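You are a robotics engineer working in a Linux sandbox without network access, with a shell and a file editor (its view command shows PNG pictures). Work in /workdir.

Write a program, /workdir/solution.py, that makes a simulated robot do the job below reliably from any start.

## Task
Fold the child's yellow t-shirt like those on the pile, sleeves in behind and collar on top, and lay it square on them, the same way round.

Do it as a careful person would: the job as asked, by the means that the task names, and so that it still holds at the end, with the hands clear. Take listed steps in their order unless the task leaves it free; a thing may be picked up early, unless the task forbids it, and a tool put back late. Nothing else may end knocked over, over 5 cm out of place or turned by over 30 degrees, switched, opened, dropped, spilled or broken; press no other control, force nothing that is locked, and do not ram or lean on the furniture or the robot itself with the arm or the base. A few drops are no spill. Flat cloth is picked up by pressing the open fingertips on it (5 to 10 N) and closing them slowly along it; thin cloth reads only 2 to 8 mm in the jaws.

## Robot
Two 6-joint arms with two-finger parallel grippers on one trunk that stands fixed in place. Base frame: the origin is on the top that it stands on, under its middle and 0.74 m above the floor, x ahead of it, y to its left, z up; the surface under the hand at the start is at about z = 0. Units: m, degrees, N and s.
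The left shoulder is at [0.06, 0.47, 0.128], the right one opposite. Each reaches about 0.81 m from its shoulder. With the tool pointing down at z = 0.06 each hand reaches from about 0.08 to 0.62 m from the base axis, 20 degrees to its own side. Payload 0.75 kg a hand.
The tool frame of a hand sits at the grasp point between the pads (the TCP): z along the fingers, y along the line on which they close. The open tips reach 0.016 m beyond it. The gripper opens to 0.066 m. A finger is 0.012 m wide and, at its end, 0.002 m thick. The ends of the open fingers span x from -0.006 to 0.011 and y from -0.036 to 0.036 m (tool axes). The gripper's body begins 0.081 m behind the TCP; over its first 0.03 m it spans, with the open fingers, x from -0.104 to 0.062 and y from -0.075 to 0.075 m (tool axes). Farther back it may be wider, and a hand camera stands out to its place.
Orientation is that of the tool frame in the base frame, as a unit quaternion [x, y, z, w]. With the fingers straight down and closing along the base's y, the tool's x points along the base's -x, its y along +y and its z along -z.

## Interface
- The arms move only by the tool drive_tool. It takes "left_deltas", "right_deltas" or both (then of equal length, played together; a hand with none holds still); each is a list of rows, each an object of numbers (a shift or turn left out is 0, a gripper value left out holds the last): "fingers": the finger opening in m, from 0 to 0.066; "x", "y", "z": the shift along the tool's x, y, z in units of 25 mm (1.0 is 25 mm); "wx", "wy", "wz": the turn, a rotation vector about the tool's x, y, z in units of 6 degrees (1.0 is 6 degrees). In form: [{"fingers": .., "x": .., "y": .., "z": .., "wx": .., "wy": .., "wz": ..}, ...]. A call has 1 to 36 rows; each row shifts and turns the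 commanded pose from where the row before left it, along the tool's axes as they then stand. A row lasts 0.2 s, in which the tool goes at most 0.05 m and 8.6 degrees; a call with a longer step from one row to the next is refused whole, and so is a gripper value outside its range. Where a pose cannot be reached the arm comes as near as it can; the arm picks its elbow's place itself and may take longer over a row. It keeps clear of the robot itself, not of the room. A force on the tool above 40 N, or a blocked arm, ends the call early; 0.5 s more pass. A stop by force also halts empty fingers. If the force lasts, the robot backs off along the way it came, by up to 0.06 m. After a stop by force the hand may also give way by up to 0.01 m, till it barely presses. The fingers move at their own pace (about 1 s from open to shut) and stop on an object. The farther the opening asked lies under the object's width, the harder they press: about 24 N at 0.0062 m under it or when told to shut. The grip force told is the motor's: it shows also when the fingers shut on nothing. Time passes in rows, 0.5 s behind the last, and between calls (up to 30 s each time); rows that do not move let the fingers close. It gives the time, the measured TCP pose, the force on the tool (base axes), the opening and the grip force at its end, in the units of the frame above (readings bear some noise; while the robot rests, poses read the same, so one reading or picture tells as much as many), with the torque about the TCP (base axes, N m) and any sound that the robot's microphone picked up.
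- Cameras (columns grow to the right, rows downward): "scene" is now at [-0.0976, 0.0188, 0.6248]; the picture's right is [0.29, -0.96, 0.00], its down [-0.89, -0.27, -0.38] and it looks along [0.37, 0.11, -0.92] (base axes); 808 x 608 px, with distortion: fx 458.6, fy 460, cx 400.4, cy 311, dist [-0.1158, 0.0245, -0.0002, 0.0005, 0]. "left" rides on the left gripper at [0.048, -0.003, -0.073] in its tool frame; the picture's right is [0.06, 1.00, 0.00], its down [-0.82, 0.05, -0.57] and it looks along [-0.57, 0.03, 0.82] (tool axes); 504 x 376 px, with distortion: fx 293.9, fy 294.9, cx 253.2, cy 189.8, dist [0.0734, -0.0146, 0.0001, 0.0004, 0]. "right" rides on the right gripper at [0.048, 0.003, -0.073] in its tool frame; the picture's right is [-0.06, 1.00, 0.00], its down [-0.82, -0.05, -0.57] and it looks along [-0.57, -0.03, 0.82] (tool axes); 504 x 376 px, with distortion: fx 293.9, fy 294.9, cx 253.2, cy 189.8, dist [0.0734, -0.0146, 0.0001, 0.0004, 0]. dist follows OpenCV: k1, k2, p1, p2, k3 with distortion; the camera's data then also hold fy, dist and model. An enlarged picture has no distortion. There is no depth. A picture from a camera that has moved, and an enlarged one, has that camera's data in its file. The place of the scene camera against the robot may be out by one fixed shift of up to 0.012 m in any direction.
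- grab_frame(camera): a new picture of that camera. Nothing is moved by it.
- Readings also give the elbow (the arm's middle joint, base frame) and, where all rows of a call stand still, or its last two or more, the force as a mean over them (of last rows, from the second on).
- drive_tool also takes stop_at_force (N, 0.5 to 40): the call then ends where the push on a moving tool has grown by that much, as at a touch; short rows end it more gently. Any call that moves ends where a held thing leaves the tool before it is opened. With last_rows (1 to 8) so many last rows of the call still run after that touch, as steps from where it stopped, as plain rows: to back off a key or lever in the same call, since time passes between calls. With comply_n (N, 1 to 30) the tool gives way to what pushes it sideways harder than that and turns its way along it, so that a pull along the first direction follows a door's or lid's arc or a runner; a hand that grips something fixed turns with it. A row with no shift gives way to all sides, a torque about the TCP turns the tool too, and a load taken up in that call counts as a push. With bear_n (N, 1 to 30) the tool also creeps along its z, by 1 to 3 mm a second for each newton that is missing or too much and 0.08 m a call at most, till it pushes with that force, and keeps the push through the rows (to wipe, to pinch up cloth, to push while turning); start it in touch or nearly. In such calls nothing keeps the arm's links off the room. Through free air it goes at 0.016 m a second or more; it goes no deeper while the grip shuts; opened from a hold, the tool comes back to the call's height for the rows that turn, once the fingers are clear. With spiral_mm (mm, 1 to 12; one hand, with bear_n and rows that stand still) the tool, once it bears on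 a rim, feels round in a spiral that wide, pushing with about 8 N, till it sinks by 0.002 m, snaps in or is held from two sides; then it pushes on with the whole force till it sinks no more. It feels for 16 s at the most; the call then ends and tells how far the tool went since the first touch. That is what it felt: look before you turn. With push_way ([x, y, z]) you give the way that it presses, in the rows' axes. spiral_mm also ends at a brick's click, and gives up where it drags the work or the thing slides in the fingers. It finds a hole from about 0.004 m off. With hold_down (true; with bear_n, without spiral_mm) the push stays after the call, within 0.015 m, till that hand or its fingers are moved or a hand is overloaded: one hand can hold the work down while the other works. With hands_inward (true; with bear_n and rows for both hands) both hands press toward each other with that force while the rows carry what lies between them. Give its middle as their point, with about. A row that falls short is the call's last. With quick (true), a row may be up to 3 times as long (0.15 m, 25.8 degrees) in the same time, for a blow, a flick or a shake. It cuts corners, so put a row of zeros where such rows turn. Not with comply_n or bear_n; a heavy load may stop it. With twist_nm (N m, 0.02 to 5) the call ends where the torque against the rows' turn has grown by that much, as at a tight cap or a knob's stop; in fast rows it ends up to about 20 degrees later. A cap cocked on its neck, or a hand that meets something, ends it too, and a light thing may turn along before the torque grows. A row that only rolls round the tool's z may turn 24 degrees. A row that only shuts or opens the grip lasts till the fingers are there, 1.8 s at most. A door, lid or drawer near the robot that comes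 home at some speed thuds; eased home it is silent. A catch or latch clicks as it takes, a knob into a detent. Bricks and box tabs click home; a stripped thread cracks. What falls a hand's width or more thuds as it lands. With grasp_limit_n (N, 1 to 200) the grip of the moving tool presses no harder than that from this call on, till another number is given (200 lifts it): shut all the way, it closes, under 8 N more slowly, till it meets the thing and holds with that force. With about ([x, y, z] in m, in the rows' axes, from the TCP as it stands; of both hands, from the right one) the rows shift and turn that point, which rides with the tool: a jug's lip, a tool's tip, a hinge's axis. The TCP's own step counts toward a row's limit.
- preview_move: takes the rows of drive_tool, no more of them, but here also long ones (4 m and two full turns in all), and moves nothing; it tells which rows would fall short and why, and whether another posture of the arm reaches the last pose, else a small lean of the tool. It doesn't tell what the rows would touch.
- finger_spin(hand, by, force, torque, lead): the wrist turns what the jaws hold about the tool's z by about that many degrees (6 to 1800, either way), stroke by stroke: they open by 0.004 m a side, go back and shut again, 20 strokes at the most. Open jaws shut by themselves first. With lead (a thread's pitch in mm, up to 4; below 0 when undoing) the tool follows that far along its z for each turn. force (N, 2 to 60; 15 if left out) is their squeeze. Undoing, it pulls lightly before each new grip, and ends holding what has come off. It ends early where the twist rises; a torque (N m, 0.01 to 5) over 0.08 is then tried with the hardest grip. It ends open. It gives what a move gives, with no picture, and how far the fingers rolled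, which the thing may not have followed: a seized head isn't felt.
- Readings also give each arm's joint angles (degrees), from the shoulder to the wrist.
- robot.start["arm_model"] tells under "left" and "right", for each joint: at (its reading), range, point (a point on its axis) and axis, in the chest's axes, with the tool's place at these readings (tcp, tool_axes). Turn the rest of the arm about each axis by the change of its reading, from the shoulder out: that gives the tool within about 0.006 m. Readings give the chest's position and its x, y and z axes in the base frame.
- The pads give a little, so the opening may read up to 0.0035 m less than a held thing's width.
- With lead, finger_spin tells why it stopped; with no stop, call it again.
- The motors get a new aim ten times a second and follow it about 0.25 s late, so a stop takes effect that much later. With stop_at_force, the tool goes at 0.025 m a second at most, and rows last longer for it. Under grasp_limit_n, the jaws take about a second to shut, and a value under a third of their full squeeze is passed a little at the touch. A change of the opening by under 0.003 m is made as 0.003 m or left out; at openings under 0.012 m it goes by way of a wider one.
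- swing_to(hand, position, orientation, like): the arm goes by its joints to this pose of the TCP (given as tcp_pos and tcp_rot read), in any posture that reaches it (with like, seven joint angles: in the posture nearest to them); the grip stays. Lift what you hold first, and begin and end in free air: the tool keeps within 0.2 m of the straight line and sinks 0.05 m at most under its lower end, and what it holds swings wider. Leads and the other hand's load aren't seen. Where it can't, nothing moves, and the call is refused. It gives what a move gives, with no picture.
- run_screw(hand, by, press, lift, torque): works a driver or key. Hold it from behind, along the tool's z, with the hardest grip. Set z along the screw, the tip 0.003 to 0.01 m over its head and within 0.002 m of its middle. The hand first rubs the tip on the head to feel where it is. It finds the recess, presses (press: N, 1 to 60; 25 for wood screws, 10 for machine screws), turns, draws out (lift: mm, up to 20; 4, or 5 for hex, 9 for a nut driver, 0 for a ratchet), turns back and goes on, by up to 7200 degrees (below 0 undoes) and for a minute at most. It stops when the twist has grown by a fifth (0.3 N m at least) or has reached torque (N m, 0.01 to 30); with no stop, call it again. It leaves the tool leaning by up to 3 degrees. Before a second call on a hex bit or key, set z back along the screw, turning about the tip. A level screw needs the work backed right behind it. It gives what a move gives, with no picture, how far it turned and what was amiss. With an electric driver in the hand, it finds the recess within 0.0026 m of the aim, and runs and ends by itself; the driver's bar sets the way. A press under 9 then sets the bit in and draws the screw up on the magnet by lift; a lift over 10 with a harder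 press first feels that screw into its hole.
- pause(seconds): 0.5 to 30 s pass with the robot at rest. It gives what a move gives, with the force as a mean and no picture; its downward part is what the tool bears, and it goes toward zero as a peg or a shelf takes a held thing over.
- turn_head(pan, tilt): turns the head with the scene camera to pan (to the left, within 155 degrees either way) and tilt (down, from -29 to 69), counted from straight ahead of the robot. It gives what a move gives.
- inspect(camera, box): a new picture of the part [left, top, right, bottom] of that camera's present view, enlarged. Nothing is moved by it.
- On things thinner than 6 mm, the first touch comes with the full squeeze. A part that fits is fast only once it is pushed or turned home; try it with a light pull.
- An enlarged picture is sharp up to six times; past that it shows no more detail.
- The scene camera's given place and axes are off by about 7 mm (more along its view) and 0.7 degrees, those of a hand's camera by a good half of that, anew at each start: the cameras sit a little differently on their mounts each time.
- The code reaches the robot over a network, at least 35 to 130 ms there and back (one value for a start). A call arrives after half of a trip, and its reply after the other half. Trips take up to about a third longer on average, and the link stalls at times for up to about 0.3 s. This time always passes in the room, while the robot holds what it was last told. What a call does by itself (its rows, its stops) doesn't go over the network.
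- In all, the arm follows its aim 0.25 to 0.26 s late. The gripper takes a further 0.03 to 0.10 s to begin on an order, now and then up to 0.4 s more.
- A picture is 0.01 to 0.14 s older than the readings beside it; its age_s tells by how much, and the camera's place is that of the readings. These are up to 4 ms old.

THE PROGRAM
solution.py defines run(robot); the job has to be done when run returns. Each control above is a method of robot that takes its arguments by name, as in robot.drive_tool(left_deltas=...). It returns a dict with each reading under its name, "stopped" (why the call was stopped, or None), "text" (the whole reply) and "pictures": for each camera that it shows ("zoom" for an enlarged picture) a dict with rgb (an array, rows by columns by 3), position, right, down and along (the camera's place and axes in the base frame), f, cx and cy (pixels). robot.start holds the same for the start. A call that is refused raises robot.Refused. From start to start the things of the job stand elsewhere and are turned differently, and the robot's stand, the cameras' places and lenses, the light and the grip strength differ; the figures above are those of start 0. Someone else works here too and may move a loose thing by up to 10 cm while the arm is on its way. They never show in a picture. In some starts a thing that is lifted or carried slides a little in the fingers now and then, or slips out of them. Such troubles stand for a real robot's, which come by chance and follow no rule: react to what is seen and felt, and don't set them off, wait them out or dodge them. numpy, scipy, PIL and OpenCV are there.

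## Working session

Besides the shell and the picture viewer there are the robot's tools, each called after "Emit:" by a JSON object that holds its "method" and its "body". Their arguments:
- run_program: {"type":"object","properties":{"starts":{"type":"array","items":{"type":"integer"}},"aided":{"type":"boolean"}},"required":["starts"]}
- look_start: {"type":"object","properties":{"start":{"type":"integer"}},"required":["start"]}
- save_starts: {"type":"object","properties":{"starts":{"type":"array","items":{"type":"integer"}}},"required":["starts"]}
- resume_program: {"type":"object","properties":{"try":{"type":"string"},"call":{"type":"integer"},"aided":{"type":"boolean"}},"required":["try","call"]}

Start 0 reads:
time_s: 0.0
left_tcp_pos: [0.3505, 0.227, 0.2043]
left_tcp_rot: [0.001, 1.0, 0.008, -0.009]
left_ft_force: [-0.4, -0.2, 0.0]
left_wrist_torque: [-0.04, 0.05, -0.07]
left_opening: 0.0659
left_gripper_force: 0.0
left_joint angles: [39.9, 4.7, 0.0, 88.7, 0.0, 87.9, 39.7]
left_elbow: [0.1242, 0.4161, 0.422]
right_tcp_pos: [0.3279, -0.1258, 0.2038]
right_tcp_rot: [-0.005, 1.0, -0.01, -0.008]
right_ft_force: [1.1, -0.1, 0.1]
right_wrist_torque: [0.04, -0.06, 0.02]
right_opening: 0.0659
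right_gripper_force: 0.2
right_joint angles: [52.1, 16.3, 0.0, 72.9, 0.1, 92.3, 51.5]
right_elbow: [0.1469, -0.3581, 0.3989]
chest position: [0.0001, -0.0, 0.1279]
chest axes: [[1.0, 0.0, 0.0], [0.0, 1.0, 0.0], [0.0, 0.0, 1.0]]
head pan, tilt: [16.7, 67.5]
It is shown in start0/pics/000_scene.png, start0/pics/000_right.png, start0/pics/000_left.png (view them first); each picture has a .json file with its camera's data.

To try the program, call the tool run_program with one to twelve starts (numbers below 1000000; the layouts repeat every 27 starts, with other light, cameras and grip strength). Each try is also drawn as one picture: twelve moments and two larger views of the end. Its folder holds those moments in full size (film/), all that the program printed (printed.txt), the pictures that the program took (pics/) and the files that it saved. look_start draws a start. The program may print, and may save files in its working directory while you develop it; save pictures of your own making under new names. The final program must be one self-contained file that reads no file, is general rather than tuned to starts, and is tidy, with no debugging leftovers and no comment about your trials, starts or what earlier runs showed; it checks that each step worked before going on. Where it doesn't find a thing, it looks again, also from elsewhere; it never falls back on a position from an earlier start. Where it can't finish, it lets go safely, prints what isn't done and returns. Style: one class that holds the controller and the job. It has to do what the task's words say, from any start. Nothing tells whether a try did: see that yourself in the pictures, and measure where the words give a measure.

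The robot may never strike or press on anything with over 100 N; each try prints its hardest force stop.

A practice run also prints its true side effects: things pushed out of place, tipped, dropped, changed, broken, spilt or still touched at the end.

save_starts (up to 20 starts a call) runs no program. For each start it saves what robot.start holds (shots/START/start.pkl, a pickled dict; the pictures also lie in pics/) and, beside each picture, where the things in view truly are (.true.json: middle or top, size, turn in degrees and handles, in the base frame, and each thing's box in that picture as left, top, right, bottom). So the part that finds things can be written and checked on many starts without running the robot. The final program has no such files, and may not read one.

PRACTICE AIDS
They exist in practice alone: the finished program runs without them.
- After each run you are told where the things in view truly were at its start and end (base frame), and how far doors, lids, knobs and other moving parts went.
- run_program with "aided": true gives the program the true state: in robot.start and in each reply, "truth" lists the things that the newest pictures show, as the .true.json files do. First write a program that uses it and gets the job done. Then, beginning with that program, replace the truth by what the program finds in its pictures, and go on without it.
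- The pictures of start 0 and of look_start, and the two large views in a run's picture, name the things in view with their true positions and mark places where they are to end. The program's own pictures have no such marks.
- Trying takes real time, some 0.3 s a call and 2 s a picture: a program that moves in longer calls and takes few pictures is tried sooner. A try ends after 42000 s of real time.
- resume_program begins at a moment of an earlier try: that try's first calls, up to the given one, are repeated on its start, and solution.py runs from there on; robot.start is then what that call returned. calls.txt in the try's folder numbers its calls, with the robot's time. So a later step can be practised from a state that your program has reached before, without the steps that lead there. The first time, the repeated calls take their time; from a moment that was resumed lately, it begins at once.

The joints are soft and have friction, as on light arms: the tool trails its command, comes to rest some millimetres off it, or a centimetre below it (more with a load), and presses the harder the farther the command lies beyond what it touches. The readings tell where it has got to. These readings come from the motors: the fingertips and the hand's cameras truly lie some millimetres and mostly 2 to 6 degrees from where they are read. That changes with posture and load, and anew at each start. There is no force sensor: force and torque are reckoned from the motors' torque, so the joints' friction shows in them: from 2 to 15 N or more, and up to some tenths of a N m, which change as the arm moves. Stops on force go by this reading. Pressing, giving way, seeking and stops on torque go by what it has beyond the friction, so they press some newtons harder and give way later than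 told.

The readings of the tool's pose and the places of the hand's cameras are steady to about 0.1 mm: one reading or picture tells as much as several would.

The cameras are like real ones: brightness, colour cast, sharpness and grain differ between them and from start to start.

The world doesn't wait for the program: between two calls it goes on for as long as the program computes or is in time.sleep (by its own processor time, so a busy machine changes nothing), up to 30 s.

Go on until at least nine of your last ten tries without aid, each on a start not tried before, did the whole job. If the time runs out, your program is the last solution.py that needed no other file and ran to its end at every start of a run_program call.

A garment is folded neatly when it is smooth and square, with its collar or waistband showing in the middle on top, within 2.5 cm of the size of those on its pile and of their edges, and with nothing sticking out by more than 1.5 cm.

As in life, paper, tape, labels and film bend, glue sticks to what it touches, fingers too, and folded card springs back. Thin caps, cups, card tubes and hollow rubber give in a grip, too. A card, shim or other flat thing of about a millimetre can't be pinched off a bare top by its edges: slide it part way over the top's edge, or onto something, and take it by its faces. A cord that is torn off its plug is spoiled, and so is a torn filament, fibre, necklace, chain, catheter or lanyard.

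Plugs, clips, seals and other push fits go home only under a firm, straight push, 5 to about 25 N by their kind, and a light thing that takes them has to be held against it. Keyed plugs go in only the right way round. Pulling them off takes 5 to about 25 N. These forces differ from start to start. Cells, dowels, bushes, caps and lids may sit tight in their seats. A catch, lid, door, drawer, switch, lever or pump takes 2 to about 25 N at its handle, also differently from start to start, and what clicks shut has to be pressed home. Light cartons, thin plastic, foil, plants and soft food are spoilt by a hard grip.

```bash
cd /workdir; ls -laR . | head -50; cat start0/pics/*.json; nproc; free -g; python3 -V
```

```text
.:
total 16
drwxr-xr-x  4 agent agent 4096 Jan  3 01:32 .
drwxr-xr-x 22 root  root  4096 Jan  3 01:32 ..
drwxr-xr-x  2 agent agent 4096 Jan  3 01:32 pics
drwxr-xr-x  3 agent agent 4096 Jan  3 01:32 start0

./pics:
total 8
drwxr-xr-x 2 agent agent 4096 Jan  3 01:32 .
drwxr-xr-x 4 agent agent 4096 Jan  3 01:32 ..

./start0:
total 12
drwxr-xr-x 3 agent agent 4096 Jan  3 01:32 .
drwxr-xr-x 4 agent agent 4096 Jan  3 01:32 ..
drwxr-xr-x 2 agent agent 4096 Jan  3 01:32 pics

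./start0/pics:
total 1140
drwxr-xr-x 2 agent agent   4096 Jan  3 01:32 .
drwxr-xr-x 3 agent agent   4096 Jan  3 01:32 ..
-rw-r--r-- 1 agent agent    275 Jan  1  1970 000_left.json
-rw-r--r-- 1 agent agent 222869 Jan  1  1970 000_left.png
-rw-r--r-- 1 agent agent    277 Jan  1  1970 000_right.json
-rw-r--r-- 1 agent agent 277303 Jan  1  1970 000_right.png
-rw-r--r-- 1 agent agent    276 Jan  1  1970 000_scene.json
-rw-r--r-- 1 agent agent 639078 Jan  1  1970 000_scene.png
{"position": [0.3052, 0.2245, 0.2789], "right": [-0.058, 0.9981, 0.0183], "down": [0.8266, 0.0378, 0.5614], "along": [0.5597, 0.0477, -0.8274], "f": 293.9, "cx": 253.2, "cy": 189.8, "fy": 294.9, "dist": [0.0734, -0.0146, 0.0001, 0.0004, 0], "model": "radial", "age_s": 0.116}{"position": [0.2808, -0.1208, 0.2773], "right": [0.0491, 0.9986, -0.0183], "down": [0.8259, -0.0303, 0.563], "along": [0.5616, -0.0427, -0.8263], "f": 293.9, "cx": 253.2, "cy": 189.8, "fy": 294.9, "dist": [0.0734, -0.0146, 0.0001, 0.0004, 0], "model": "radial", "age_s": 0.13}{"position": [-0.0976, 0.0188, 0.6248], "right": [0.2879, -0.9577, 0.0], "down": [-0.8851, -0.266, -0.3819], "along": [0.3657, 0.1099, -0.9242], "f": 458.6, "cx": 400.4, "cy": 311.0, "fy": 460.0, "dist": [-0.1158, 0.0245, -0.0002, 0.0005, 0], "model": "radial", "age_s": 0.11}2
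               total        used        free      shared  buff/cache   available
Mem:               3           0           3           0           0           3
Swap:              0           0           0
Python 3.13.15
```

View /workdir/start0/pics/000_scene.png

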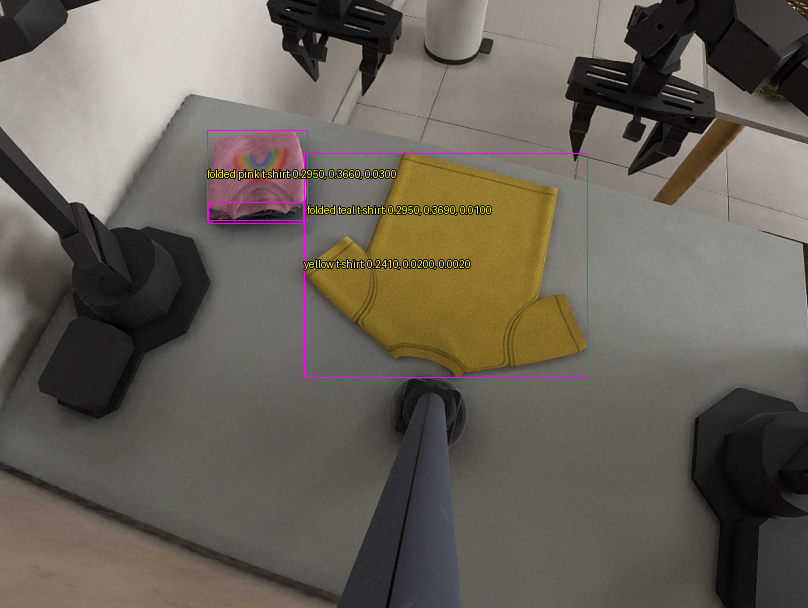

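View /workdir/start0/pics/000_right.png

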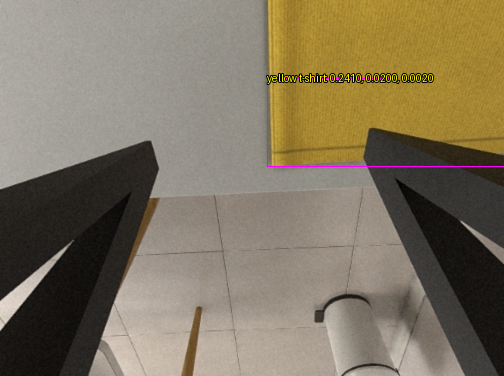

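View /workdir/start0/pics/000_left.png

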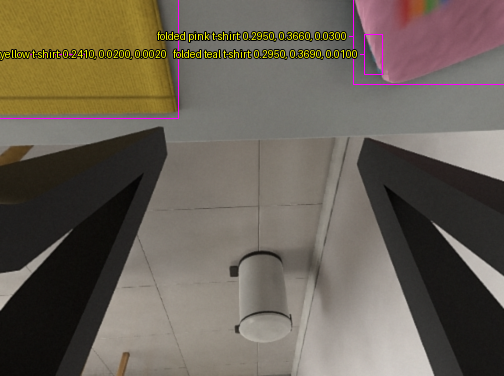

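Emit:
{"method": "save_starts", "body": {"starts": [0,1,2,3,4,5,6,7,8,9,10,11,12,13]}}

```text
shots/0: start.pkl, pics/000_scene.true.json, pics/000_right.true.json, pics/000_left.true.json
shots/1: start.pkl, pics/000_scene.true.json, pics/000_right.true.json, pics/000_left.true.json
shots/2: start.pkl, pics/000_scene.true.json, pics/000_right.true.json, pics/000_left.true.json
shots/3: start.pkl, pics/000_scene.true.json, pics/000_right.true.json, pics/000_left.true.json
shots/4: start.pkl, pics/000_scene.true.json, pics/000_right.true.json, pics/000_left.true.json
shots/5: start.pkl, pics/000_scene.true.json, pics/000_right.true.json, pics/000_left.true.json
shots/6: start.pkl, pics/000_scene.true.json, pics/000_right.true.json, pics/000_left.true.json
shots/7: start.pkl, pics/000_scene.true.json, pics/000_right.true.json, pics/000_left.true.json
shots/8: start.pkl, pics/000_scene.true.json, pics/000_right.true.json, pics/000_left.true.json
shots/9: start.pkl, pics/000_scene.true.json, pics/000_right.true.json, pics/000_left.true.json
shots/10: start.pkl, pics/000_scene.true.json, pics/000_right.true.json, pics/000_left.true.json
shots/11: start.pkl, pics/000_scene.true.json, pics/000_right.true.json, pics/000_left.true.json
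shots/12: start.pkl, pics/000_scene.true.json, pics/000_right.true.json, pics/000_left.true.json
shots/13: start.pkl, pics/000_scene.true.json, pics/000_right.true.json, pics/000_left.true.json
```

Emit:
{"method": "look_start", "body": {"start": 1}}

```text
time_s: 0.0
left_tcp_pos: [0.3116, 0.1671, 0.2459]
left_tcp_rot: [0.003, 1.0, 0.009, -0.008]
left_ft_force: [-0.6, 0.2, 0.5]
left_wrist_torque: [-0.02, 0.0, 0.0]
left_opening: 0.0659
left_gripper_force: 0.0
left_joint angles: [50.3, 7.8, 0.0, 76.8, 0.0, 96.8, 49.9]
left_elbow: [0.124, 0.393, 0.4169]
right_tcp_pos: [0.2699, -0.1004, 0.2618]
right_tcp_rot: [-0.004, 1.0, -0.009, -0.006]
right_ft_force: [0.1, 0.5, 1.1]
right_wrist_torque: [0.01, 0.05, 0.02]
right_opening: 0.0659
right_gripper_force: 0.0
right_joint angles: [60.4, 15.0, 0.0, 63.6, 0.1, 102.6, 60.0]
right_elbow: [0.127, -0.352, 0.402]
chest position: [-0.0002, 0.0, 0.128]
chest axes: [[1.0, 0.0, 0.0], [0.0, 1.0, 0.0], [0.0, 0.0, 1.0]]
head pan, tilt: [17.2, 62.0]
pictures: runs/002_start1/pics/000_scene.png, runs/002_start1/pics/000_right.png, runs/002_start1/pics/000_left.png
```

```bash
cd /workdir; cat shots/0/pics/000_scene.true.json; echo; python3 -c "
import pickle
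d=pickle.load(open('shots/0/start.pkl','rb'))
for k,v in d.items():
    if k=='pictures':
        for c,p in v.items(): print(c,{a:(b if a!='rgb' else b.shape) for a,b in p.items()})
    else: print(k,':',v)
"
for i in $(seq 0 13); do echo $i; python3 -c "
import json
for t in json.load(open('shots/$i/pics/000_scene.true.json')): print('  ',t)
" ; done 2>&1 | head -80
python3 -c "
import cv2,numpy as np
ims=[cv2.resize(cv2.imread(f'shots/{i}/pics/000_scene.png'),(505,380),interpolation=cv2.INTER_AREA) for i in range(12)]
cv2.imwrite('m.png',np.vstack([np.hstack(ims[i*3:i*3+3]) for i in range(4)]))"
pip list 2>/dev/null
```

```text
{"time_s": 0.0, "things": [{"name": "yellow t-shirt", "centre": [0.241, 0.02, 0.002], "corners": [[0.154, 0.229, 0.003], [0.154, -0.189, 0.003], [0.423, -0.114, 0.005], [0.424, 0.155, 0.002]], "top_z": 0.008, "own_corners": [[0.424, 0.155, 0.002], [0.423, -0.114, 0.005], [0.154, -0.189, 0.003], [0.154, 0.229, 0.003]], "lies_open": 1.0, "neck": [0.081, 0.02, 0.002], "box": [304, 153, 587, 377]}, {"name": "folded pink t-shirt", "centre": [0.295, 0.366, 0.03], "size": [0.163, 0.178, 0.02], "yaw": 113.0, "tilt": 0, "foot_top_z": [0.02, 0.04], "box": [207, 130, 307, 220]}, {"name": "folded teal t-shirt", "centre": [0.295, 0.369, 0.01], "size": [0.163, 0.178, 0.02], "yaw": 110.0, "tilt": 0, "foot_top_z": [-0.002, 0.022], "box": [208, 202, 303, 223]}]}
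stopped : None
text : time_s: 0.0
left_tcp_pos: [0.3505, 0.227, 0.2043]
left_tcp_rot: [0.001, 1.0, 0.008, -0.009]
left_ft_force: [-0.4, -0.2, 0.0]
left_wrist_torque: [-0.04, 0.05, -0.07]
left_opening: 0.0659
left_gripper_force: 0.0
left_joint angles: [39.9, 4.7, 0.0, 88.7, 0.0, 87.9, 39.7]
left_elbow: [0.1242, 0.4161, 0.422]
right_tcp_pos: [0.3279, -0.1258, 0.2038]
right_tcp_rot: [-0.005, 1.0, -0.01, -0.008]
right_ft_force: [1.1, -0.1, 0.1]
right_wrist_torque: [0.04, -0.06, 0.02]
right_opening: 0.0659
right_gripper_force: 0.2
right_joint angles: [52.1, 16.3, 0.0, 72.9, 0.1, 92.3, 51.5]
right_elbow: [0.1469, -0.3581, 0.3989]
chest position: [0.0001, -0.0, 0.1279]
chest axes: [[1.0, 0.0, 0.0], [0.0, 1.0, 0.0], [0.0, 0.0, 1.0]]
head pan, tilt: [16.7, 67.5]
time_s : 0.0
left_tcp_pos : [0.3505, 0.227, 0.2043]
left_tcp_rot : [0.001, 1.0, 0.008, -0.009]
left_ft_force : [-0.4, -0.2, 0.0]
left_wrist_torque : [-0.04, 0.05, -0.07]
left_opening : 0.0659
left_gripper_force : 0.0
left_joint angles : [39.9, 4.7, 0.0, 88.7, 0.0, 87.9, 39.7]
left_elbow : [0.1242, 0.4161, 0.422]
right_tcp_pos : [0.3279, -0.1258, 0.2038]
right_tcp_rot : [-0.005, 1.0, -0.01, -0.008]
right_ft_force : [1.1, -0.1, 0.1]
right_wrist_torque : [0.04, -0.06, 0.02]
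right_opening : 0.0659
right_gripper_force : 0.2
right_joint angles : [52.1, 16.3, 0.0, 72.9, 0.1, 92.3, 51.5]
right_elbow : [0.1469, -0.3581, 0.3989]
chest position : [0.0001, -0.0, 0.1279]
chest axes : [[1.0, 0.0, 0.0], [0.0, 1.0, 0.0], [0.0, 0.0, 1.0]]
head pan, tilt : [16.7, 67.5]
scene {'position': array([-0.0976,  0.0188,  0.6248]), 'right': array([ 0.2879, -0.9577,  0.    ]), 'down': array([-0.8851, -0.266 , -0.3819]), 'along': array([ 0.3657,  0.1099, -0.9242]), 'f': 458.6, 'cx': 400.4, 'cy': 311.0, 'fy': 460.0, 'dist': array([-0.1158,  0.0245, -0.0002,  0.0005,  0.    ]), 'model': 'radial', 'age_s': 0.11, 'rgb': (608, 808, 3)}
right {'position': array([ 0.2808, -0.1208,  0.2773]), 'right': array([ 0.0491,  0.9986, -0.0183]), 'down': array([ 0.8259, -0.0303,  0.563 ]), 'along': array([ 0.5616, -0.0427, -0.8263]), 'f': 293.9, 'cx': 253.2, 'cy': 189.8, 'fy': 294.9, 'dist': array([ 0.0734, -0.0146,  0.0001,  0.0004,  0.    ]), 'model': 'radial', 'age_s': 0.13, 'rgb': (376, 504, 3)}
left {'position': array([0.3052, 0.2245, 0.2789]), 'right': array([-0.058 ,  0.9981,  0.0183]), 'down': array([0.8266, 0.0378, 0.5614]), 'along': array([ 0.5597,  0.0477, -0.8274]), 'f': 293.9, 'cx': 253.2, 'cy': 189.8, 'fy': 294.9, 'dist': array([ 0.0734, -0.0146,  0.0001,  0.0004,  0.    ]), 'model': 'radial', 'age_s': 0.116, 'rgb': (376, 504, 3)}
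arm_model : {'left': {'at': [39.88, 4.72, 0.0, 88.73, 0.01, 87.91, 39.68], 'range': [[-175.0, 175.0], [-104.0, 70.0], [0.0, 0.0], [2.0, 178.0], [-175.0, 175.0], [-105.0, 126.0], [-175.0, 175.0]], 'point': [[0.06, 0.47, -0.048], [0.06, 0.47, 0.0], [0.06, 0.47, 0.0], [0.1245, 0.4161, 0.2941], [0.2777, 0.2881, 0.2821], [0.3543, 0.2241, 0.2761], [0.3524, 0.2257, 0.1714]], 'axis': [[0.0, 0.0, -1.0], [0.6412, 0.7674, 0.0], [0.0, 0.0, 0.0], [0.6412, 0.7674, 0.0], [-0.766, 0.64, 0.0602], [0.6412, 0.7674, -0.0001], [0.0182, -0.0151, 0.9997]], 'slides': [False, False, False, False, False, False, False], 'tcp': [0.3507, 0.2271, 0.0764], 'tool_axes': [[-0.9998, 0.0026, 0.0175], [0.0029, 0.9999, 0.0151], [-0.0174, 0.0151, -0.9997]]}, 'right': {'at': [52.08, 16.3, 0.0, 72.92, 0.06, 92.25, 51.5], 'range': [[-175.0, 175.0], [-104.0, 70.0], [0.0, 0.0], [2.0, 178.0], [-175.0, 175.0], [-105.0, 126.0], [-175.0, 175.0]], 'point': [[0.06, -0.47, -0.048], [0.06, -0.47, 0.0], [0.06, -0.47, 0.0], [0.1469, -0.3585, 0.2713], [0.2698, -0.2007, 0.274], [0.3312, -0.1218, 0.2754], [0.3295, -0.1239, 0.1707]], 'axis': [[0.0, 0.0, 1.0], [-0.7889, 0.6145, 0.0], [0.0, 0.0, 0.0], [-0.7889, 0.6145, 0.0], [0.6145, 0.7888, 0.0137], [-0.7889, 0.6145, 0.001], [-0.0165, -0.0196, -0.9997]], 'slides': [False, False, False, False, False, False, False], 'tcp': [0.328, -0.1258, 0.0757], 'tool_axes': [[-0.9998, -0.0093, 0.0159], [-0.0096, 0.9998, -0.0194], [-0.0157, -0.0196, -0.9997]]}}
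0
   time_s
   things
1
   time_s
   things
2
   time_s
   things
3
   time_s
   things
4
   time_s
   things
5
   time_s
   things
6
   time_s
   things
7
   time_s
   things
8
   time_s
   things
9
   time_s
   things
10
   time_s
   things
11
   time_s
   things
12
   time_s
   things
13
   time_s
   things
```

View /workdir/m.png

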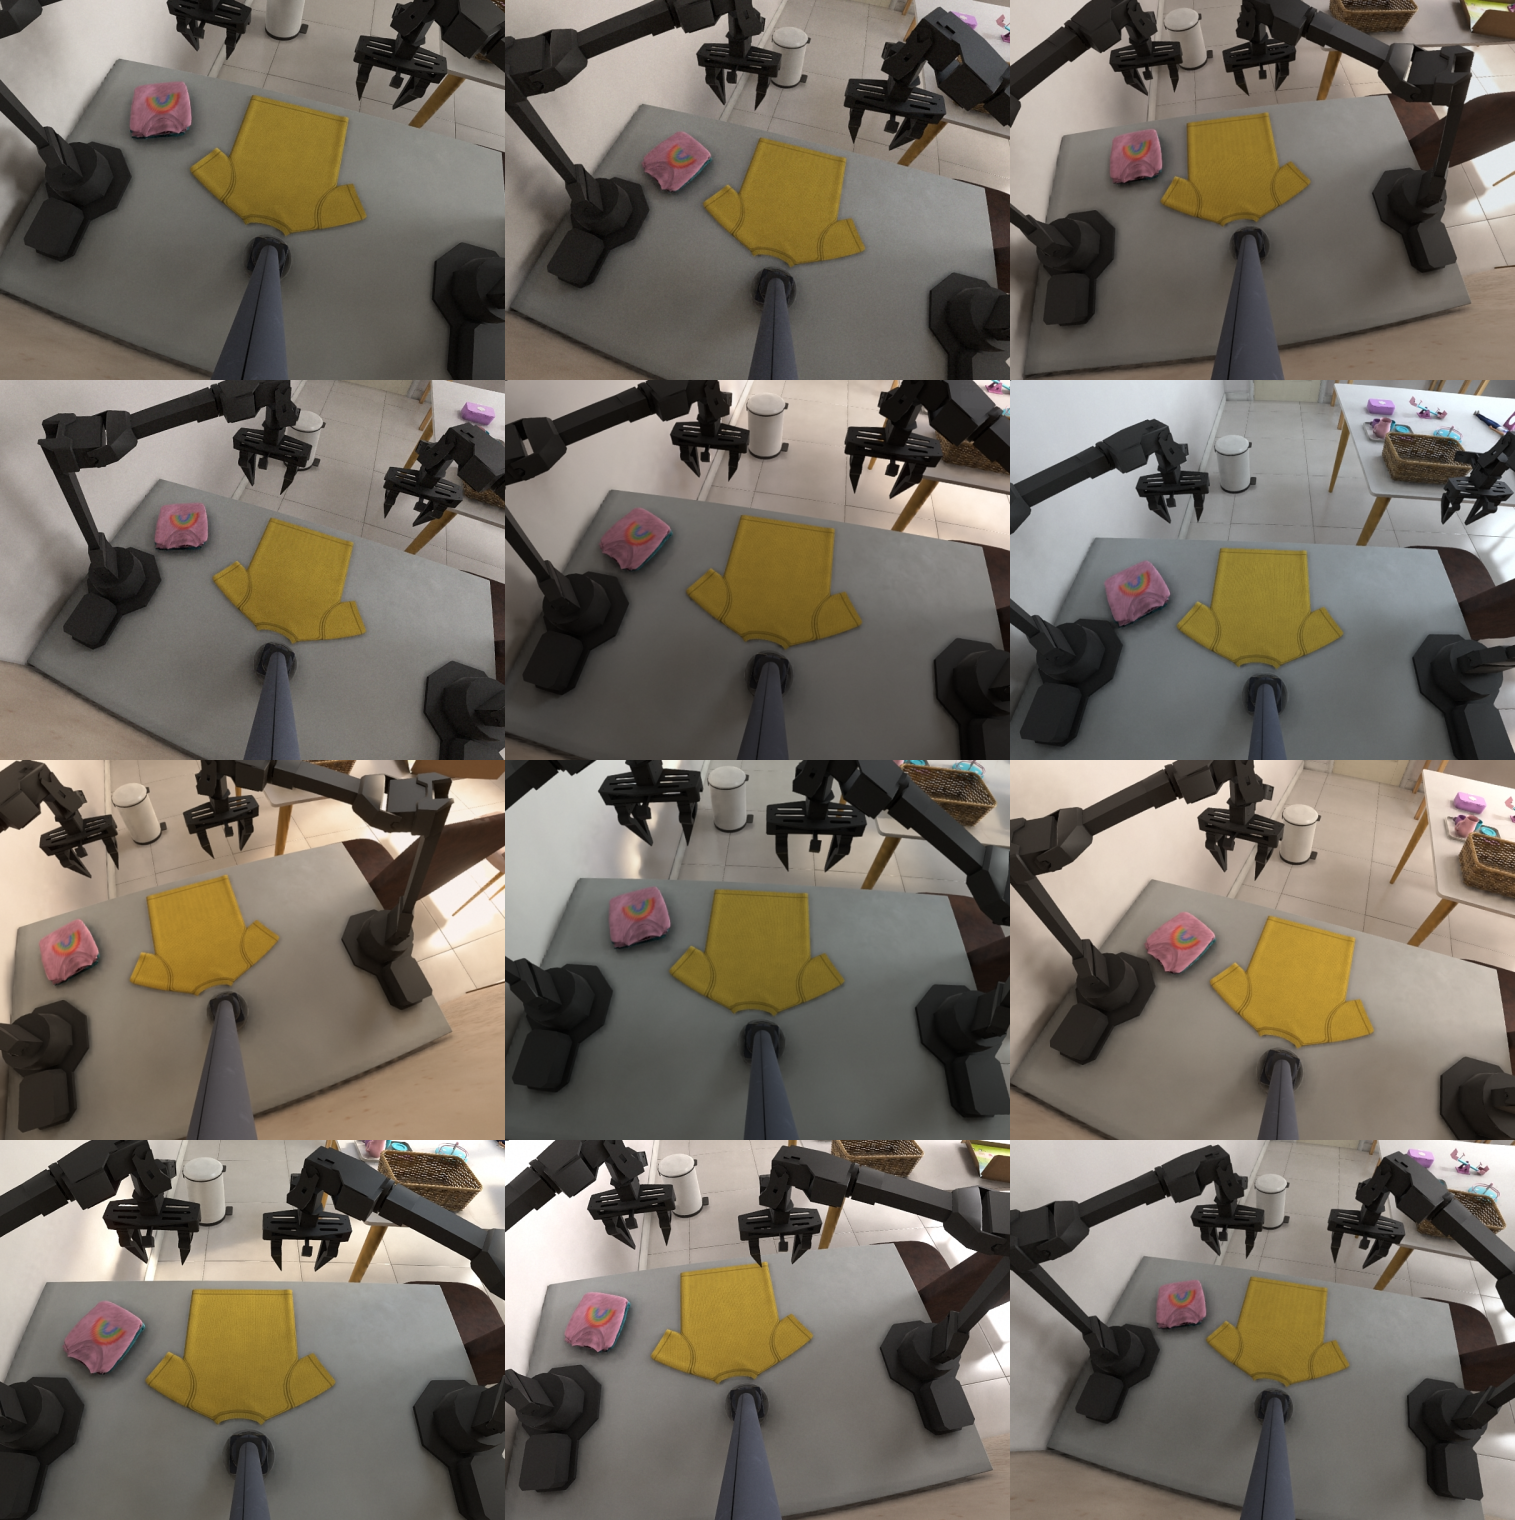

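```bash
cd /workdir; for i in $(seq 0 13); do echo $i; python3 -c "
import json
for t in json.load(open('shots/$i/pics/000_scene.true.json'))['things']:
    t.pop('box'); t.pop('corners',0); print('  ',list(t.values()))
" ; done 2>&1 | head -80
python3 -c "
import cv2,numpy as np
im=cv2.imread('shots/7/pics/000_scene.png')
cv2.imwrite('m.png',cv2.resize(im[170:430,140:570],None,fx=3.5,fy=3.5,interpolation=cv2.INTER_CUBIC))"
python3 -c "import scipy,cv2,numpy,PIL;print(scipy.__version__,cv2.__version__,numpy.__version__); import matplotlib"
```

```text
0
   ['yellow t-shirt', [0.241, 0.02, 0.002], 0.008, [[0.424, 0.155, 0.002], [0.423, -0.114, 0.005], [0.154, -0.189, 0.003], [0.154, 0.229, 0.003]], 1.0, [0.081, 0.02, 0.002]]
   ['folded pink t-shirt', [0.295, 0.366, 0.03], [0.163, 0.178, 0.02], 113.0, 0, [0.02, 0.04]]
   ['folded teal t-shirt', [0.295, 0.369, 0.01], [0.163, 0.178, 0.02], 110.0, 0, [-0.002, 0.022]]
1
   ['yellow t-shirt', [0.241, 0.02, 0.002], 0.008, [[0.424, 0.155, 0.002], [0.423, -0.114, 0.005], [0.154, -0.189, 0.003], [0.154, 0.229, 0.003]], 1.0, [0.081, 0.02, 0.002]]
   ['folded pink t-shirt', [0.255, 0.354, 0.03], [0.163, 0.178, 0.02], 64.0, 0, [0.02, 0.04]]
   ['folded teal t-shirt', [0.262, 0.362, 0.01], [0.163, 0.178, 0.02], 62.0, 0, [-0.002, 0.022]]
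2
   ['yellow t-shirt', [0.241, 0.02, 0.002], 0.008, [[0.423, 0.155, 0.002], [0.424, -0.114, 0.005], [0.154, -0.189, 0.003], [0.153, 0.229, 0.003]], 1.0, [0.081, 0.02, 0.002]]
   ['folded pink t-shirt', [0.312, 0.305, 0.03], [0.163, 0.178, 0.02], 93.0, 0, [0.02, 0.04]]
   ['folded teal t-shirt', [0.313, 0.313, 0.01], [0.163, 0.178, 0.02], 91.0, 0, [-0.002, 0.022]]
3
   ['yellow t-shirt', [0.241, 0.02, 0.002], 0.008, [[0.424, 0.155, 0.002], [0.423, -0.114, 0.005], [0.154, -0.189, 0.003], [0.154, 0.229, 0.003]], 1.0, [0.081, 0.02, 0.002]]
   ['folded pink t-shirt', [0.28, 0.391, 0.03], [0.163, 0.178, 0.02], 115.0, 0, [0.02, 0.04]]
   ['folded teal t-shirt', [0.279, 0.394, 0.01], [0.163, 0.178, 0.02], 112.0, 0, [-0.002, 0.022]]
4
   ['yellow t-shirt', [0.241, 0.02, 0.002], 0.008, [[0.423, 0.155, 0.002], [0.424, -0.114, 0.005], [0.154, -0.189, 0.003], [0.153, 0.229, 0.003]], 1.0, [0.081, 0.02, 0.002]]
   ['folded pink t-shirt', [0.275, 0.416, 0.03], [0.163, 0.178, 0.02], 65.0, 0, [0.02, 0.04]]
   ['folded teal t-shirt', [0.282, 0.425, 0.01], [0.163, 0.178, 0.02], 62.0, 0, [-0.002, 0.022]]
5
   ['yellow t-shirt', [0.241, 0.02, 0.002], 0.008, [[0.424, 0.155, 0.002], [0.423, -0.114, 0.005], [0.154, -0.189, 0.003], [0.154, 0.229, 0.003]], 1.0, [0.081, 0.02, 0.002]]
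   ['folded pink t-shirt', [0.247, 0.363, 0.03], [0.163, 0.178, 0.02], 126.0, 0, [0.02, 0.04]]
   ['folded teal t-shirt', [0.246, 0.374, 0.01], [0.163, 0.178, 0.02], 123.0, 0, [-0.002, 0.022]]
6
   ['yellow t-shirt', [0.241, 0.02, 0.002], 0.008, [[0.423, 0.155, 0.002], [0.424, -0.114, 0.005], [0.154, -0.189, 0.003], [0.153, 0.229, 0.003]], 1.0, [0.081, 0.02, 0.002]]
   ['folded pink t-shirt', [0.298, 0.396, 0.03], [0.163, 0.178, 0.02], 106.0, 0, [0.02, 0.04]]
   ['folded teal t-shirt', [0.298, 0.399, 0.01], [0.163, 0.178, 0.02], 103.0, 0, [-0.002, 0.022]]
7
   ['yellow t-shirt', [0.241, 0.02, 0.002], 0.008, [[0.423, 0.155, 0.002], [0.424, -0.114, 0.005], [0.154, -0.189, 0.003], [0.153, 0.229, 0.003]], 1.0, [0.081, 0.02, 0.002]]
   ['folded pink t-shirt', [0.306, 0.344, 0.03], [0.163, 0.178, 0.02], 112.0, 0, [0.02, 0.04]]
   ['folded teal t-shirt', [0.306, 0.347, 0.01], [0.163, 0.178, 0.02], 109.0, 0, [-0.002, 0.022]]
8
   ['yellow t-shirt', [0.241, 0.02, 0.002], 0.008, [[0.424, 0.155, 0.002], [0.423, -0.114, 0.005], [0.154, -0.189, 0.003], [0.154, 0.229, 0.003]], 1.0, [0.081, 0.02, 0.002]]
   ['folded pink t-shirt', [0.237, 0.358, 0.03], [0.163, 0.178, 0.02], 66.0, 0, [0.02, 0.04]]
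   ['folded teal t-shirt', [0.244, 0.368, 0.01], [0.163, 0.178, 0.02], 64.0, 0, [-0.002, 0.022]]
9
   ['yellow t-shirt', [0.241, 0.02, 0.002], 0.008, [[0.424, 0.155, 0.002], [0.423, -0.114, 0.005], [0.154, -0.189, 0.003], [0.154, 0.229, 0.003]], 1.0, [0.081, 0.02, 0.002]]
   ['folded pink t-shirt', [0.264, 0.353, 0.03], [0.163, 0.178, 0.02], 60.0, 0, [0.02, 0.04]]
   ['folded teal t-shirt', [0.272, 0.359, 0.01], [0.163, 0.178, 0.02], 58.0, 0, [-0.002, 0.022]]
10
   ['yellow t-shirt', [0.241, 0.02, 0.002], 0.008, [[0.424, 0.155, 0.002], [0.423, -0.114, 0.005], [0.154, -0.189, 0.003], [0.154, 0.229, 0.003]], 1.0, [0.081, 0.02, 0.002]]
   ['folded pink t-shirt', [0.279, 0.386, 0.03], [0.163, 0.178, 0.02], 71.0, 0, [0.02, 0.04]]
   ['folded teal t-shirt', [0.285, 0.399, 0.01], [0.163, 0.178, 0.02], 68.0, 0, [-0.002, 0.022]]
11
   ['yellow t-shirt', [0.241, 0.02, 0.002], 0.008, [[0.423, 0.155, 0.002], [0.424, -0.114, 0.005], [0.154, -0.189, 0.003], [0.153, 0.229, 0.003]], 1.0, [0.081, 0.02, 0.002]]
   ['folded pink t-shirt', [0.259, 0.346, 0.03], [0.163, 0.178, 0.02], 111.0, 0, [0.02, 0.04]]
   ['folded teal t-shirt', [0.259, 0.35, 0.01], [0.163, 0.178, 0.02], 108.0, 0, [-0.002, 0.022]]
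12
   ['yellow t-shirt', [0.241, 0.02, 0.002], 0.008, [[0.424, 0.155, 0.002], [0.423, -0.114, 0.005], [0.154, -0.189, 0.003], [0.154, 0.229, 0.003]], 1.0, [0.081, 0.02, 0.002]]
   ['folded pink t-shirt', [0.328, 0.365, 0.03], [0.163, 0.178, 0.02], 90.0, 0, [0.02, 0.04]]
   ['folded teal t-shirt', [0.331, 0.375, 0.01], [0.163, 0.178, 0.02], 88.0, 0, [-0.002, 0.022]]
13
   ['yellow t-shirt', [0.241, 0.02, 0.002], 0.008, [[0.423, 0.155, 0.002], [0.424, -0.114, 0.005], [0.154, -0.189, 0.003], [0.153, 0.229, 0.003]], 1.0, [0.081, 0.02, 0.002]]
   ['folded pink t-shirt', [0.277, 0.418, 0.03], [0.163, 0.178, 0.02], 100.0, 0, [0.02, 0.04]]
   ['folded teal t-shirt', [0.277, 0.421, 0.01], [0.163, 0.178, 0.02], 97.0, 0, [-0.002, 0.022]]
1.16.1 4.12.0 2.3.5Traceback (most recent call last):
  File "<string>", line 1, in <module>
    import scipy,cv2,numpy,PIL;print(scipy.__version__,cv2.__version__,numpy.__version__); import matplotlib
                                                                                           ^^^^^^^^^^^^^^^^^
ModuleNotFoundError: No module named 'matplotlib'
```

View /workdir/m.png

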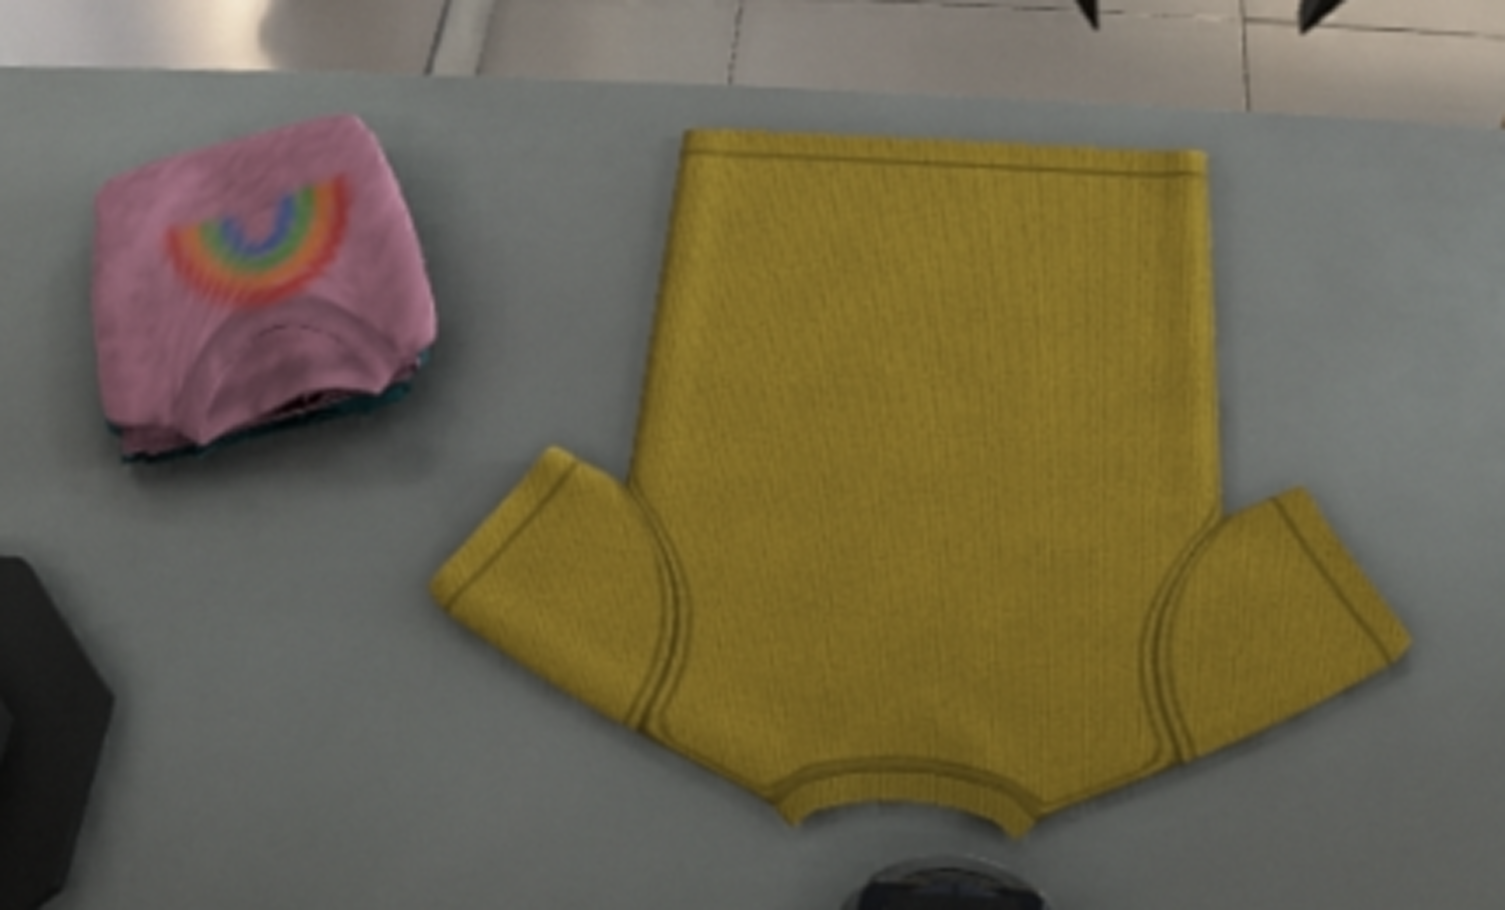

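```bash
mkdir -p /workdir/dev && cd /workdir && cat > dev/kin.py <<'EOF'
import pickle, numpy as np
from scipy.spatial.transform import Rotation as Rot
from scipy.optimize import least_squares
S=pickle.load(open('/workdir/shots/0/start.pkl','rb'))
CH=np.array([0,0,0.128])
def fk(h,q,M=None,links=False):
    m=(M or S['arm_model'])[h]
    R=np.eye(3);t=np.zeros(3);pts=[]
    for i in range(7):
        a=np.array(m['axis'][i]);p=np.array(m['point'][i])
        pts.append(R@p+t+CH)
        if not a.any(): continue
        r=Rot.from_rotvec(a/np.linalg.norm(a)*np.radians(q[i]-m['at'][i])).as_matrix()
        t=t+R@(p-r@p);R=R@r
    P=R@np.array(m['tcp'])+t+CH;A=R@np.array(m['tool_axes']).T
    return (P,A,pts) if links else (P,A)
def ik(h,P,A,q0=None):
    m=S['arm_model'][h];idx=[0,1,3,4,5,6]
    q0=np.array(m['at'] if q0 is None else q0,float)
    lo=np.array(m['range'])[idx,0];hi=np.array(m['range'])[idx,1]
    def f(x):
        q=q0.copy();q[idx]=x;p,a=fk(h,q)
        return np.r_[p-P,0.2*Rot.from_matrix(a@A.T).as_rotvec()]
    r=least_squares(f,np.clip(q0[idx],lo+.1,hi-.1),bounds=(lo,hi))
    q=q0.copy();q[idx]=r.x
    return q,np.linalg.norm(r.fun)
def down(yaw=0,tilt=0,toward=0):
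    """tool pointing down, turned by yaw about z, then its fingers leaned by tilt toward the heading `toward`"""
    R=Rot.from_euler('z',yaw,degrees=True)*Rot.from_quat([0,1,0,0])
    t=np.radians(toward)
    return (Rot.from_rotvec(np.radians(tilt)*np.array([np.sin(t),-np.cos(t),0]))*R).as_matrix()
if __name__=='__main__':
    for h,P,tw in [('right',[.41,.15,.016],60),('right',[.17,.2,.016],80),('right',[.17,.15,.016],80),('right',[.12,.14,.016],80),('left',[.41,-.11,.016],-60),('left',[.17,-.17,.016],-80),('left',[.41,.02,.016],-50),('right',[.41,.02,.016],50)]:
        for tilt in (0,10,20,30,40,50,60):
            q,e=ik(h,np.array(P),down(0,tilt,tw))
            print(h,P,tilt,q.round(),round(e,4))
EOF
python3 dev/kin.py
cat > solution.py <<'EOF'
import time, numpy as np
from scipy.spatial.transform import Rotation as Rot
def down(yaw=0,tilt=0,toward=0):
    R=Rot.from_euler('z',yaw,degrees=True)*Rot.from_quat([0,1,0,0])
    t=np.radians(toward)
    return Rot.from_rotvec(np.radians(tilt)*np.array([np.sin(t),-np.cos(t),0]))*R
class J:
    def __init__(s,r):
        s.r=r; s.last=r.start
        s.cmd={h:(np.array(r.start[h+'_tcp_pos']),Rot.from_quat(r.start[h+'_tcp_rot'])) for h in('left','right')}
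    def rep(s,n,o,h='left'):
        s.last=o
        print(n,'t',o['time_s'],'real',round(time.time()-T0,1),'cmd',s.cmd[h][0].round(4),'pos',o[h+'_tcp_pos'],'rot',(Rot.from_quat(o[h+'_tcp_rot'])*s.cmd[h][1].inv()).as_rotvec(degrees=True).round(1),'F',o[h+'_ft_force'],'op',o[h+'_opening'],o[h+'_gripper_force'],o['stopped'],list(o.get('pictures',{})),flush=True)
    def rows(s,h,P,R,n,f=None):
        p0,r0=s.cmd[h];rv=(r0.inv()*R).as_rotvec();out=[]
        for i in range(n):
            ri=r0*Rot.from_rotvec(rv*i/n);d=ri.inv().apply((np.array(P)-p0)/n)/.025;w=np.degrees(rv/n)/6
            row=dict(x=d[0],y=d[1],z=d[2],wx=w[0],wy=w[1],wz=w[2])
            if f is not None: row['fingers']=f
            out.append({k:float(v) for k,v in row.items()})
        s.cmd[h]=(np.array(P,float),R);return out
    def go(s,h,P,R,n,f=None,**k):
        o=s.r.drive_tool(**{h+'_deltas':s.rows(h,P,R,n,f)},**k);s.rep('go',o,h);return o
def run(robot):
    global T0;T0=time.time()
    j=J(robot)
    o=robot.turn_head(pan=10,tilt=60);j.rep('head',o);print(o['text'])
    for i in range(2):
        j.go('left',*j.cmd['left'],1)
    R=down(0)
    o=j.go('left',[.17,.19,.1],R,10,0.04);print(o['text'])
    j.go('left',*j.cmd['left'],2)
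    j.go('left',[.17,.19,.04],R,5)
    o=j.go('left',[.17,.19,.04],R,10,bear_n=6);print(o['text'])
    robot.inspect(camera='scene',box=[220,220,460,400])
    rows=[dict(fingers=float(f)) for f in np.linspace(.04,0,10)]+[{}]*3
    o=robot.drive_tool(left_deltas=rows,bear_n=6);j.rep('close',o);print(o['text'])
    robot.inspect(camera='scene',box=[220,220,460,400])
    o=robot.drive_tool(left_deltas=[dict(z=-.5)]*6);j.rep('lift',o);print(o['text'])
    robot.inspect(camera='scene',box=[220,220,460,400])
    o=robot.drive_tool(left_deltas=[dict(y=-.5)]*14);j.rep('over',o)
    robot.inspect(camera='scene',box=[260,220,500,400])
    o=robot.drive_tool(left_deltas=[dict(y=-.5,z=.5)]*5);j.rep('down',o)
    o=robot.drive_tool(left_deltas=[dict(fingers=.03)]*3+[dict(z=-1)]*5+[dict(y=1.5)]*6);j.rep('up',o)
    o=robot.grab_frame(camera='scene');j.rep('grab',o)
    robot.inspect(camera='scene',box=[260,200,560,425])
    print(o.get('truth'))
EOF
```

```text
right [0.41, 0.15, 0.016] 0 [61. 70.  0. 15.  0. 80. 61.] 0.0792
right [0.41, 0.15, 0.016] 10 [61. 70.  0. 15. -0. 74. 61.] 0.0549
right [0.41, 0.15, 0.016] 20 [61. 70.  0. 16. -0. 68. 61.] 0.031
right [0.41, 0.15, 0.016] 30 [61. 70.  0. 18. -0. 61. 61.] 0.0076
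right [0.41, 0.15, 0.016] 40 [61. 60.  0. 41. -1. 39. 61.] 0.0
right [0.41, 0.15, 0.016] 50 [61. 55.  0. 57. -2. 19. 62.] 0.0
right [0.41, 0.15, 0.016] 60 [ 61.  53.   0.  66. -24.   1.  85.] 0.0
right [0.17, 0.2, 0.016] 0 [81. 70.  0. 14.  0. 85. 81.] 0.0559
right [0.17, 0.2, 0.016] 10 [81. 70.  0. 14. -0. 80. 81.] 0.0313
right [0.17, 0.2, 0.016] 20 [81. 70.  0. 15. -0. 74. 81.] 0.007
right [0.17, 0.2, 0.016] 30 [81. 57.  0. 43. -0. 50. 81.] 0.0
right [0.17, 0.2, 0.016] 40 [81. 50.  0. 60. -1. 30. 81.] 0.0
right [0.17, 0.2, 0.016] 50 [81. 48.  0. 71. -3. 12. 83.] 0.0
right [0.17, 0.2, 0.016] 60 [81. 47.  0. 78.  8. -5. 72.] 0.0
right [0.17, 0.15, 0.016] 0 [80. 70.  0. 13.  0. 93. 80.] 0.0213
right [0.17, 0.15, 0.016] 10 [80. 63.  0. 26.  0. 81. 80.] 0.0
right [0.17, 0.15, 0.016] 20 [80. 51.  0. 53.  0. 57. 80.] 0.0
right [0.17, 0.15, 0.016] 30 [80. 44.  0. 68.  0. 38. 80.] 0.0
right [0.17, 0.15, 0.016] 40 [80. 41.  0. 79.  0. 20. 80.] 0.0
right [0.17, 0.15, 0.016] 50 [80. 39.  0. 87.  2.  3. 78.] 0.0
right [0.17, 0.15, 0.016] 60 [ 80.  40.   0.  93.  -1. -13.  80.] 0.0
right [0.12, 0.14, 0.016] 0 [84. 70.  0. 12.  0. 96. 84.] 0.0095
right [0.12, 0.14, 0.016] 10 [85. 55.  0. 42. -1. 73. 85.] 0.0
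right [0.12, 0.14, 0.016] 20 [85. 46.  0. 61. -2. 53. 86.] 0.0
right [0.12, 0.14, 0.016] 30 [85. 41.  0. 74. -4. 35. 88.] 0.0
right [0.12, 0.14, 0.016] 40 [ 86.  38.   0.  84. -11.  18.  95.] 0.0
right [0.12, 0.14, 0.016] 50 [ 86.  37.   0.  92. -74.   5. 158.] 0.0
right [0.12, 0.14, 0.016] 60 [ 86.  38.   0.  98.  19. -16.  65.] 0.0
left [0.41, -0.11, 0.016] 0 [59. 70.  0. 14.  0. 85. 59.] 0.0548
left [0.41, -0.11, 0.016] 10 [59. 70.  0. 14.  0. 80. 59.] 0.0303
left [0.41, -0.11, 0.016] 20 [59. 70.  0. 15.  0. 74. 59.] 0.0059
left [0.41, -0.11, 0.016] 30 [59. 56.  0. 44.  1. 49. 58.] 0.0
left [0.41, -0.11, 0.016] 40 [59. 50.  0. 61.  2. 29. 57.] 0.0
left [0.41, -0.11, 0.016] 50 [59. 47.  0. 71.  6. 12. 53.] 0.0
left [0.41, -0.11, 0.016] 60 [ 58.  47.   0.  78. -14.  -5.  73.] 0.0
left [0.17, -0.17, 0.016] 0 [80. 70.  0. 13.  0. 90. 80.] 0.0351
left [0.17, -0.17, 0.016] 10 [80. 70.  0. 13.  0. 85. 80.] 0.0104
left [0.17, -0.17, 0.016] 20 [80. 57.  0. 41. -0. 63. 80.] 0.0
left [0.17, -0.17, 0.016] 30 [80. 49.  0. 60. -0. 42. 80.] 0.0
left [0.17, -0.17, 0.016] 40 [80. 44.  0. 72. -0. 24. 81.] 0.0
left [0.17, -0.17, 0.016] 50 [80. 42.  0. 81. -2.  7. 82.] 0.0
left [0.17, -0.17, 0.016] 60 [ 80.  43.   0.  88.   1. -10.  79.] 0.0
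left [0.41, 0.02, 0.016] 0 [52. 52.  0. 47.  0. 81. 52.] 0.0
left [0.41, 0.02, 0.016] 10 [52. 44.  0. 64. -0. 62. 52.] 0.0
left [0.41, 0.02, 0.016] 20 [52. 37.  0. 77. -1. 45. 53.] 0.0
left [0.41, 0.02, 0.016] 30 [53. 33.  0. 88. -3. 29. 54.] 0.0
left [0.41, 0.02, 0.016] 40 [53. 31.  0. 97. -8. 12. 60.] 0.0
left [0.41, 0.02, 0.016] 50 [ 53.  31.   0. 104.  25.  -5.  27.] 0.0
left [0.41, 0.02, 0.016] 60 [ 53.  32.   0. 109.   7. -21.  45.] 0.0
right [0.41, 0.02, 0.016] 0 [54. 70.  0. 12.  0. 97. 54.] 0.0019
right [0.41, 0.02, 0.016] 10 [55. 52.  0. 49. -1. 70. 55.] 0.0
right [0.41, 0.02, 0.016] 20 [55. 44.  0. 65. -2. 51. 56.] 0.0
right [0.41, 0.02, 0.016] 30 [55. 39.  0. 78. -5. 33. 59.] 0.0
right [0.41, 0.02, 0.016] 40 [ 56.  36.   0.  88. -13.  17.  66.] 0.0
right [0.41, 0.02, 0.016] 50 [ 56.  35.   0.  95. -93.   5. 147.] 0.0
right [0.41, 0.02, 0.016] 60 [ 56.  36.   0. 101.  18. -18.  36.] 0.0
```

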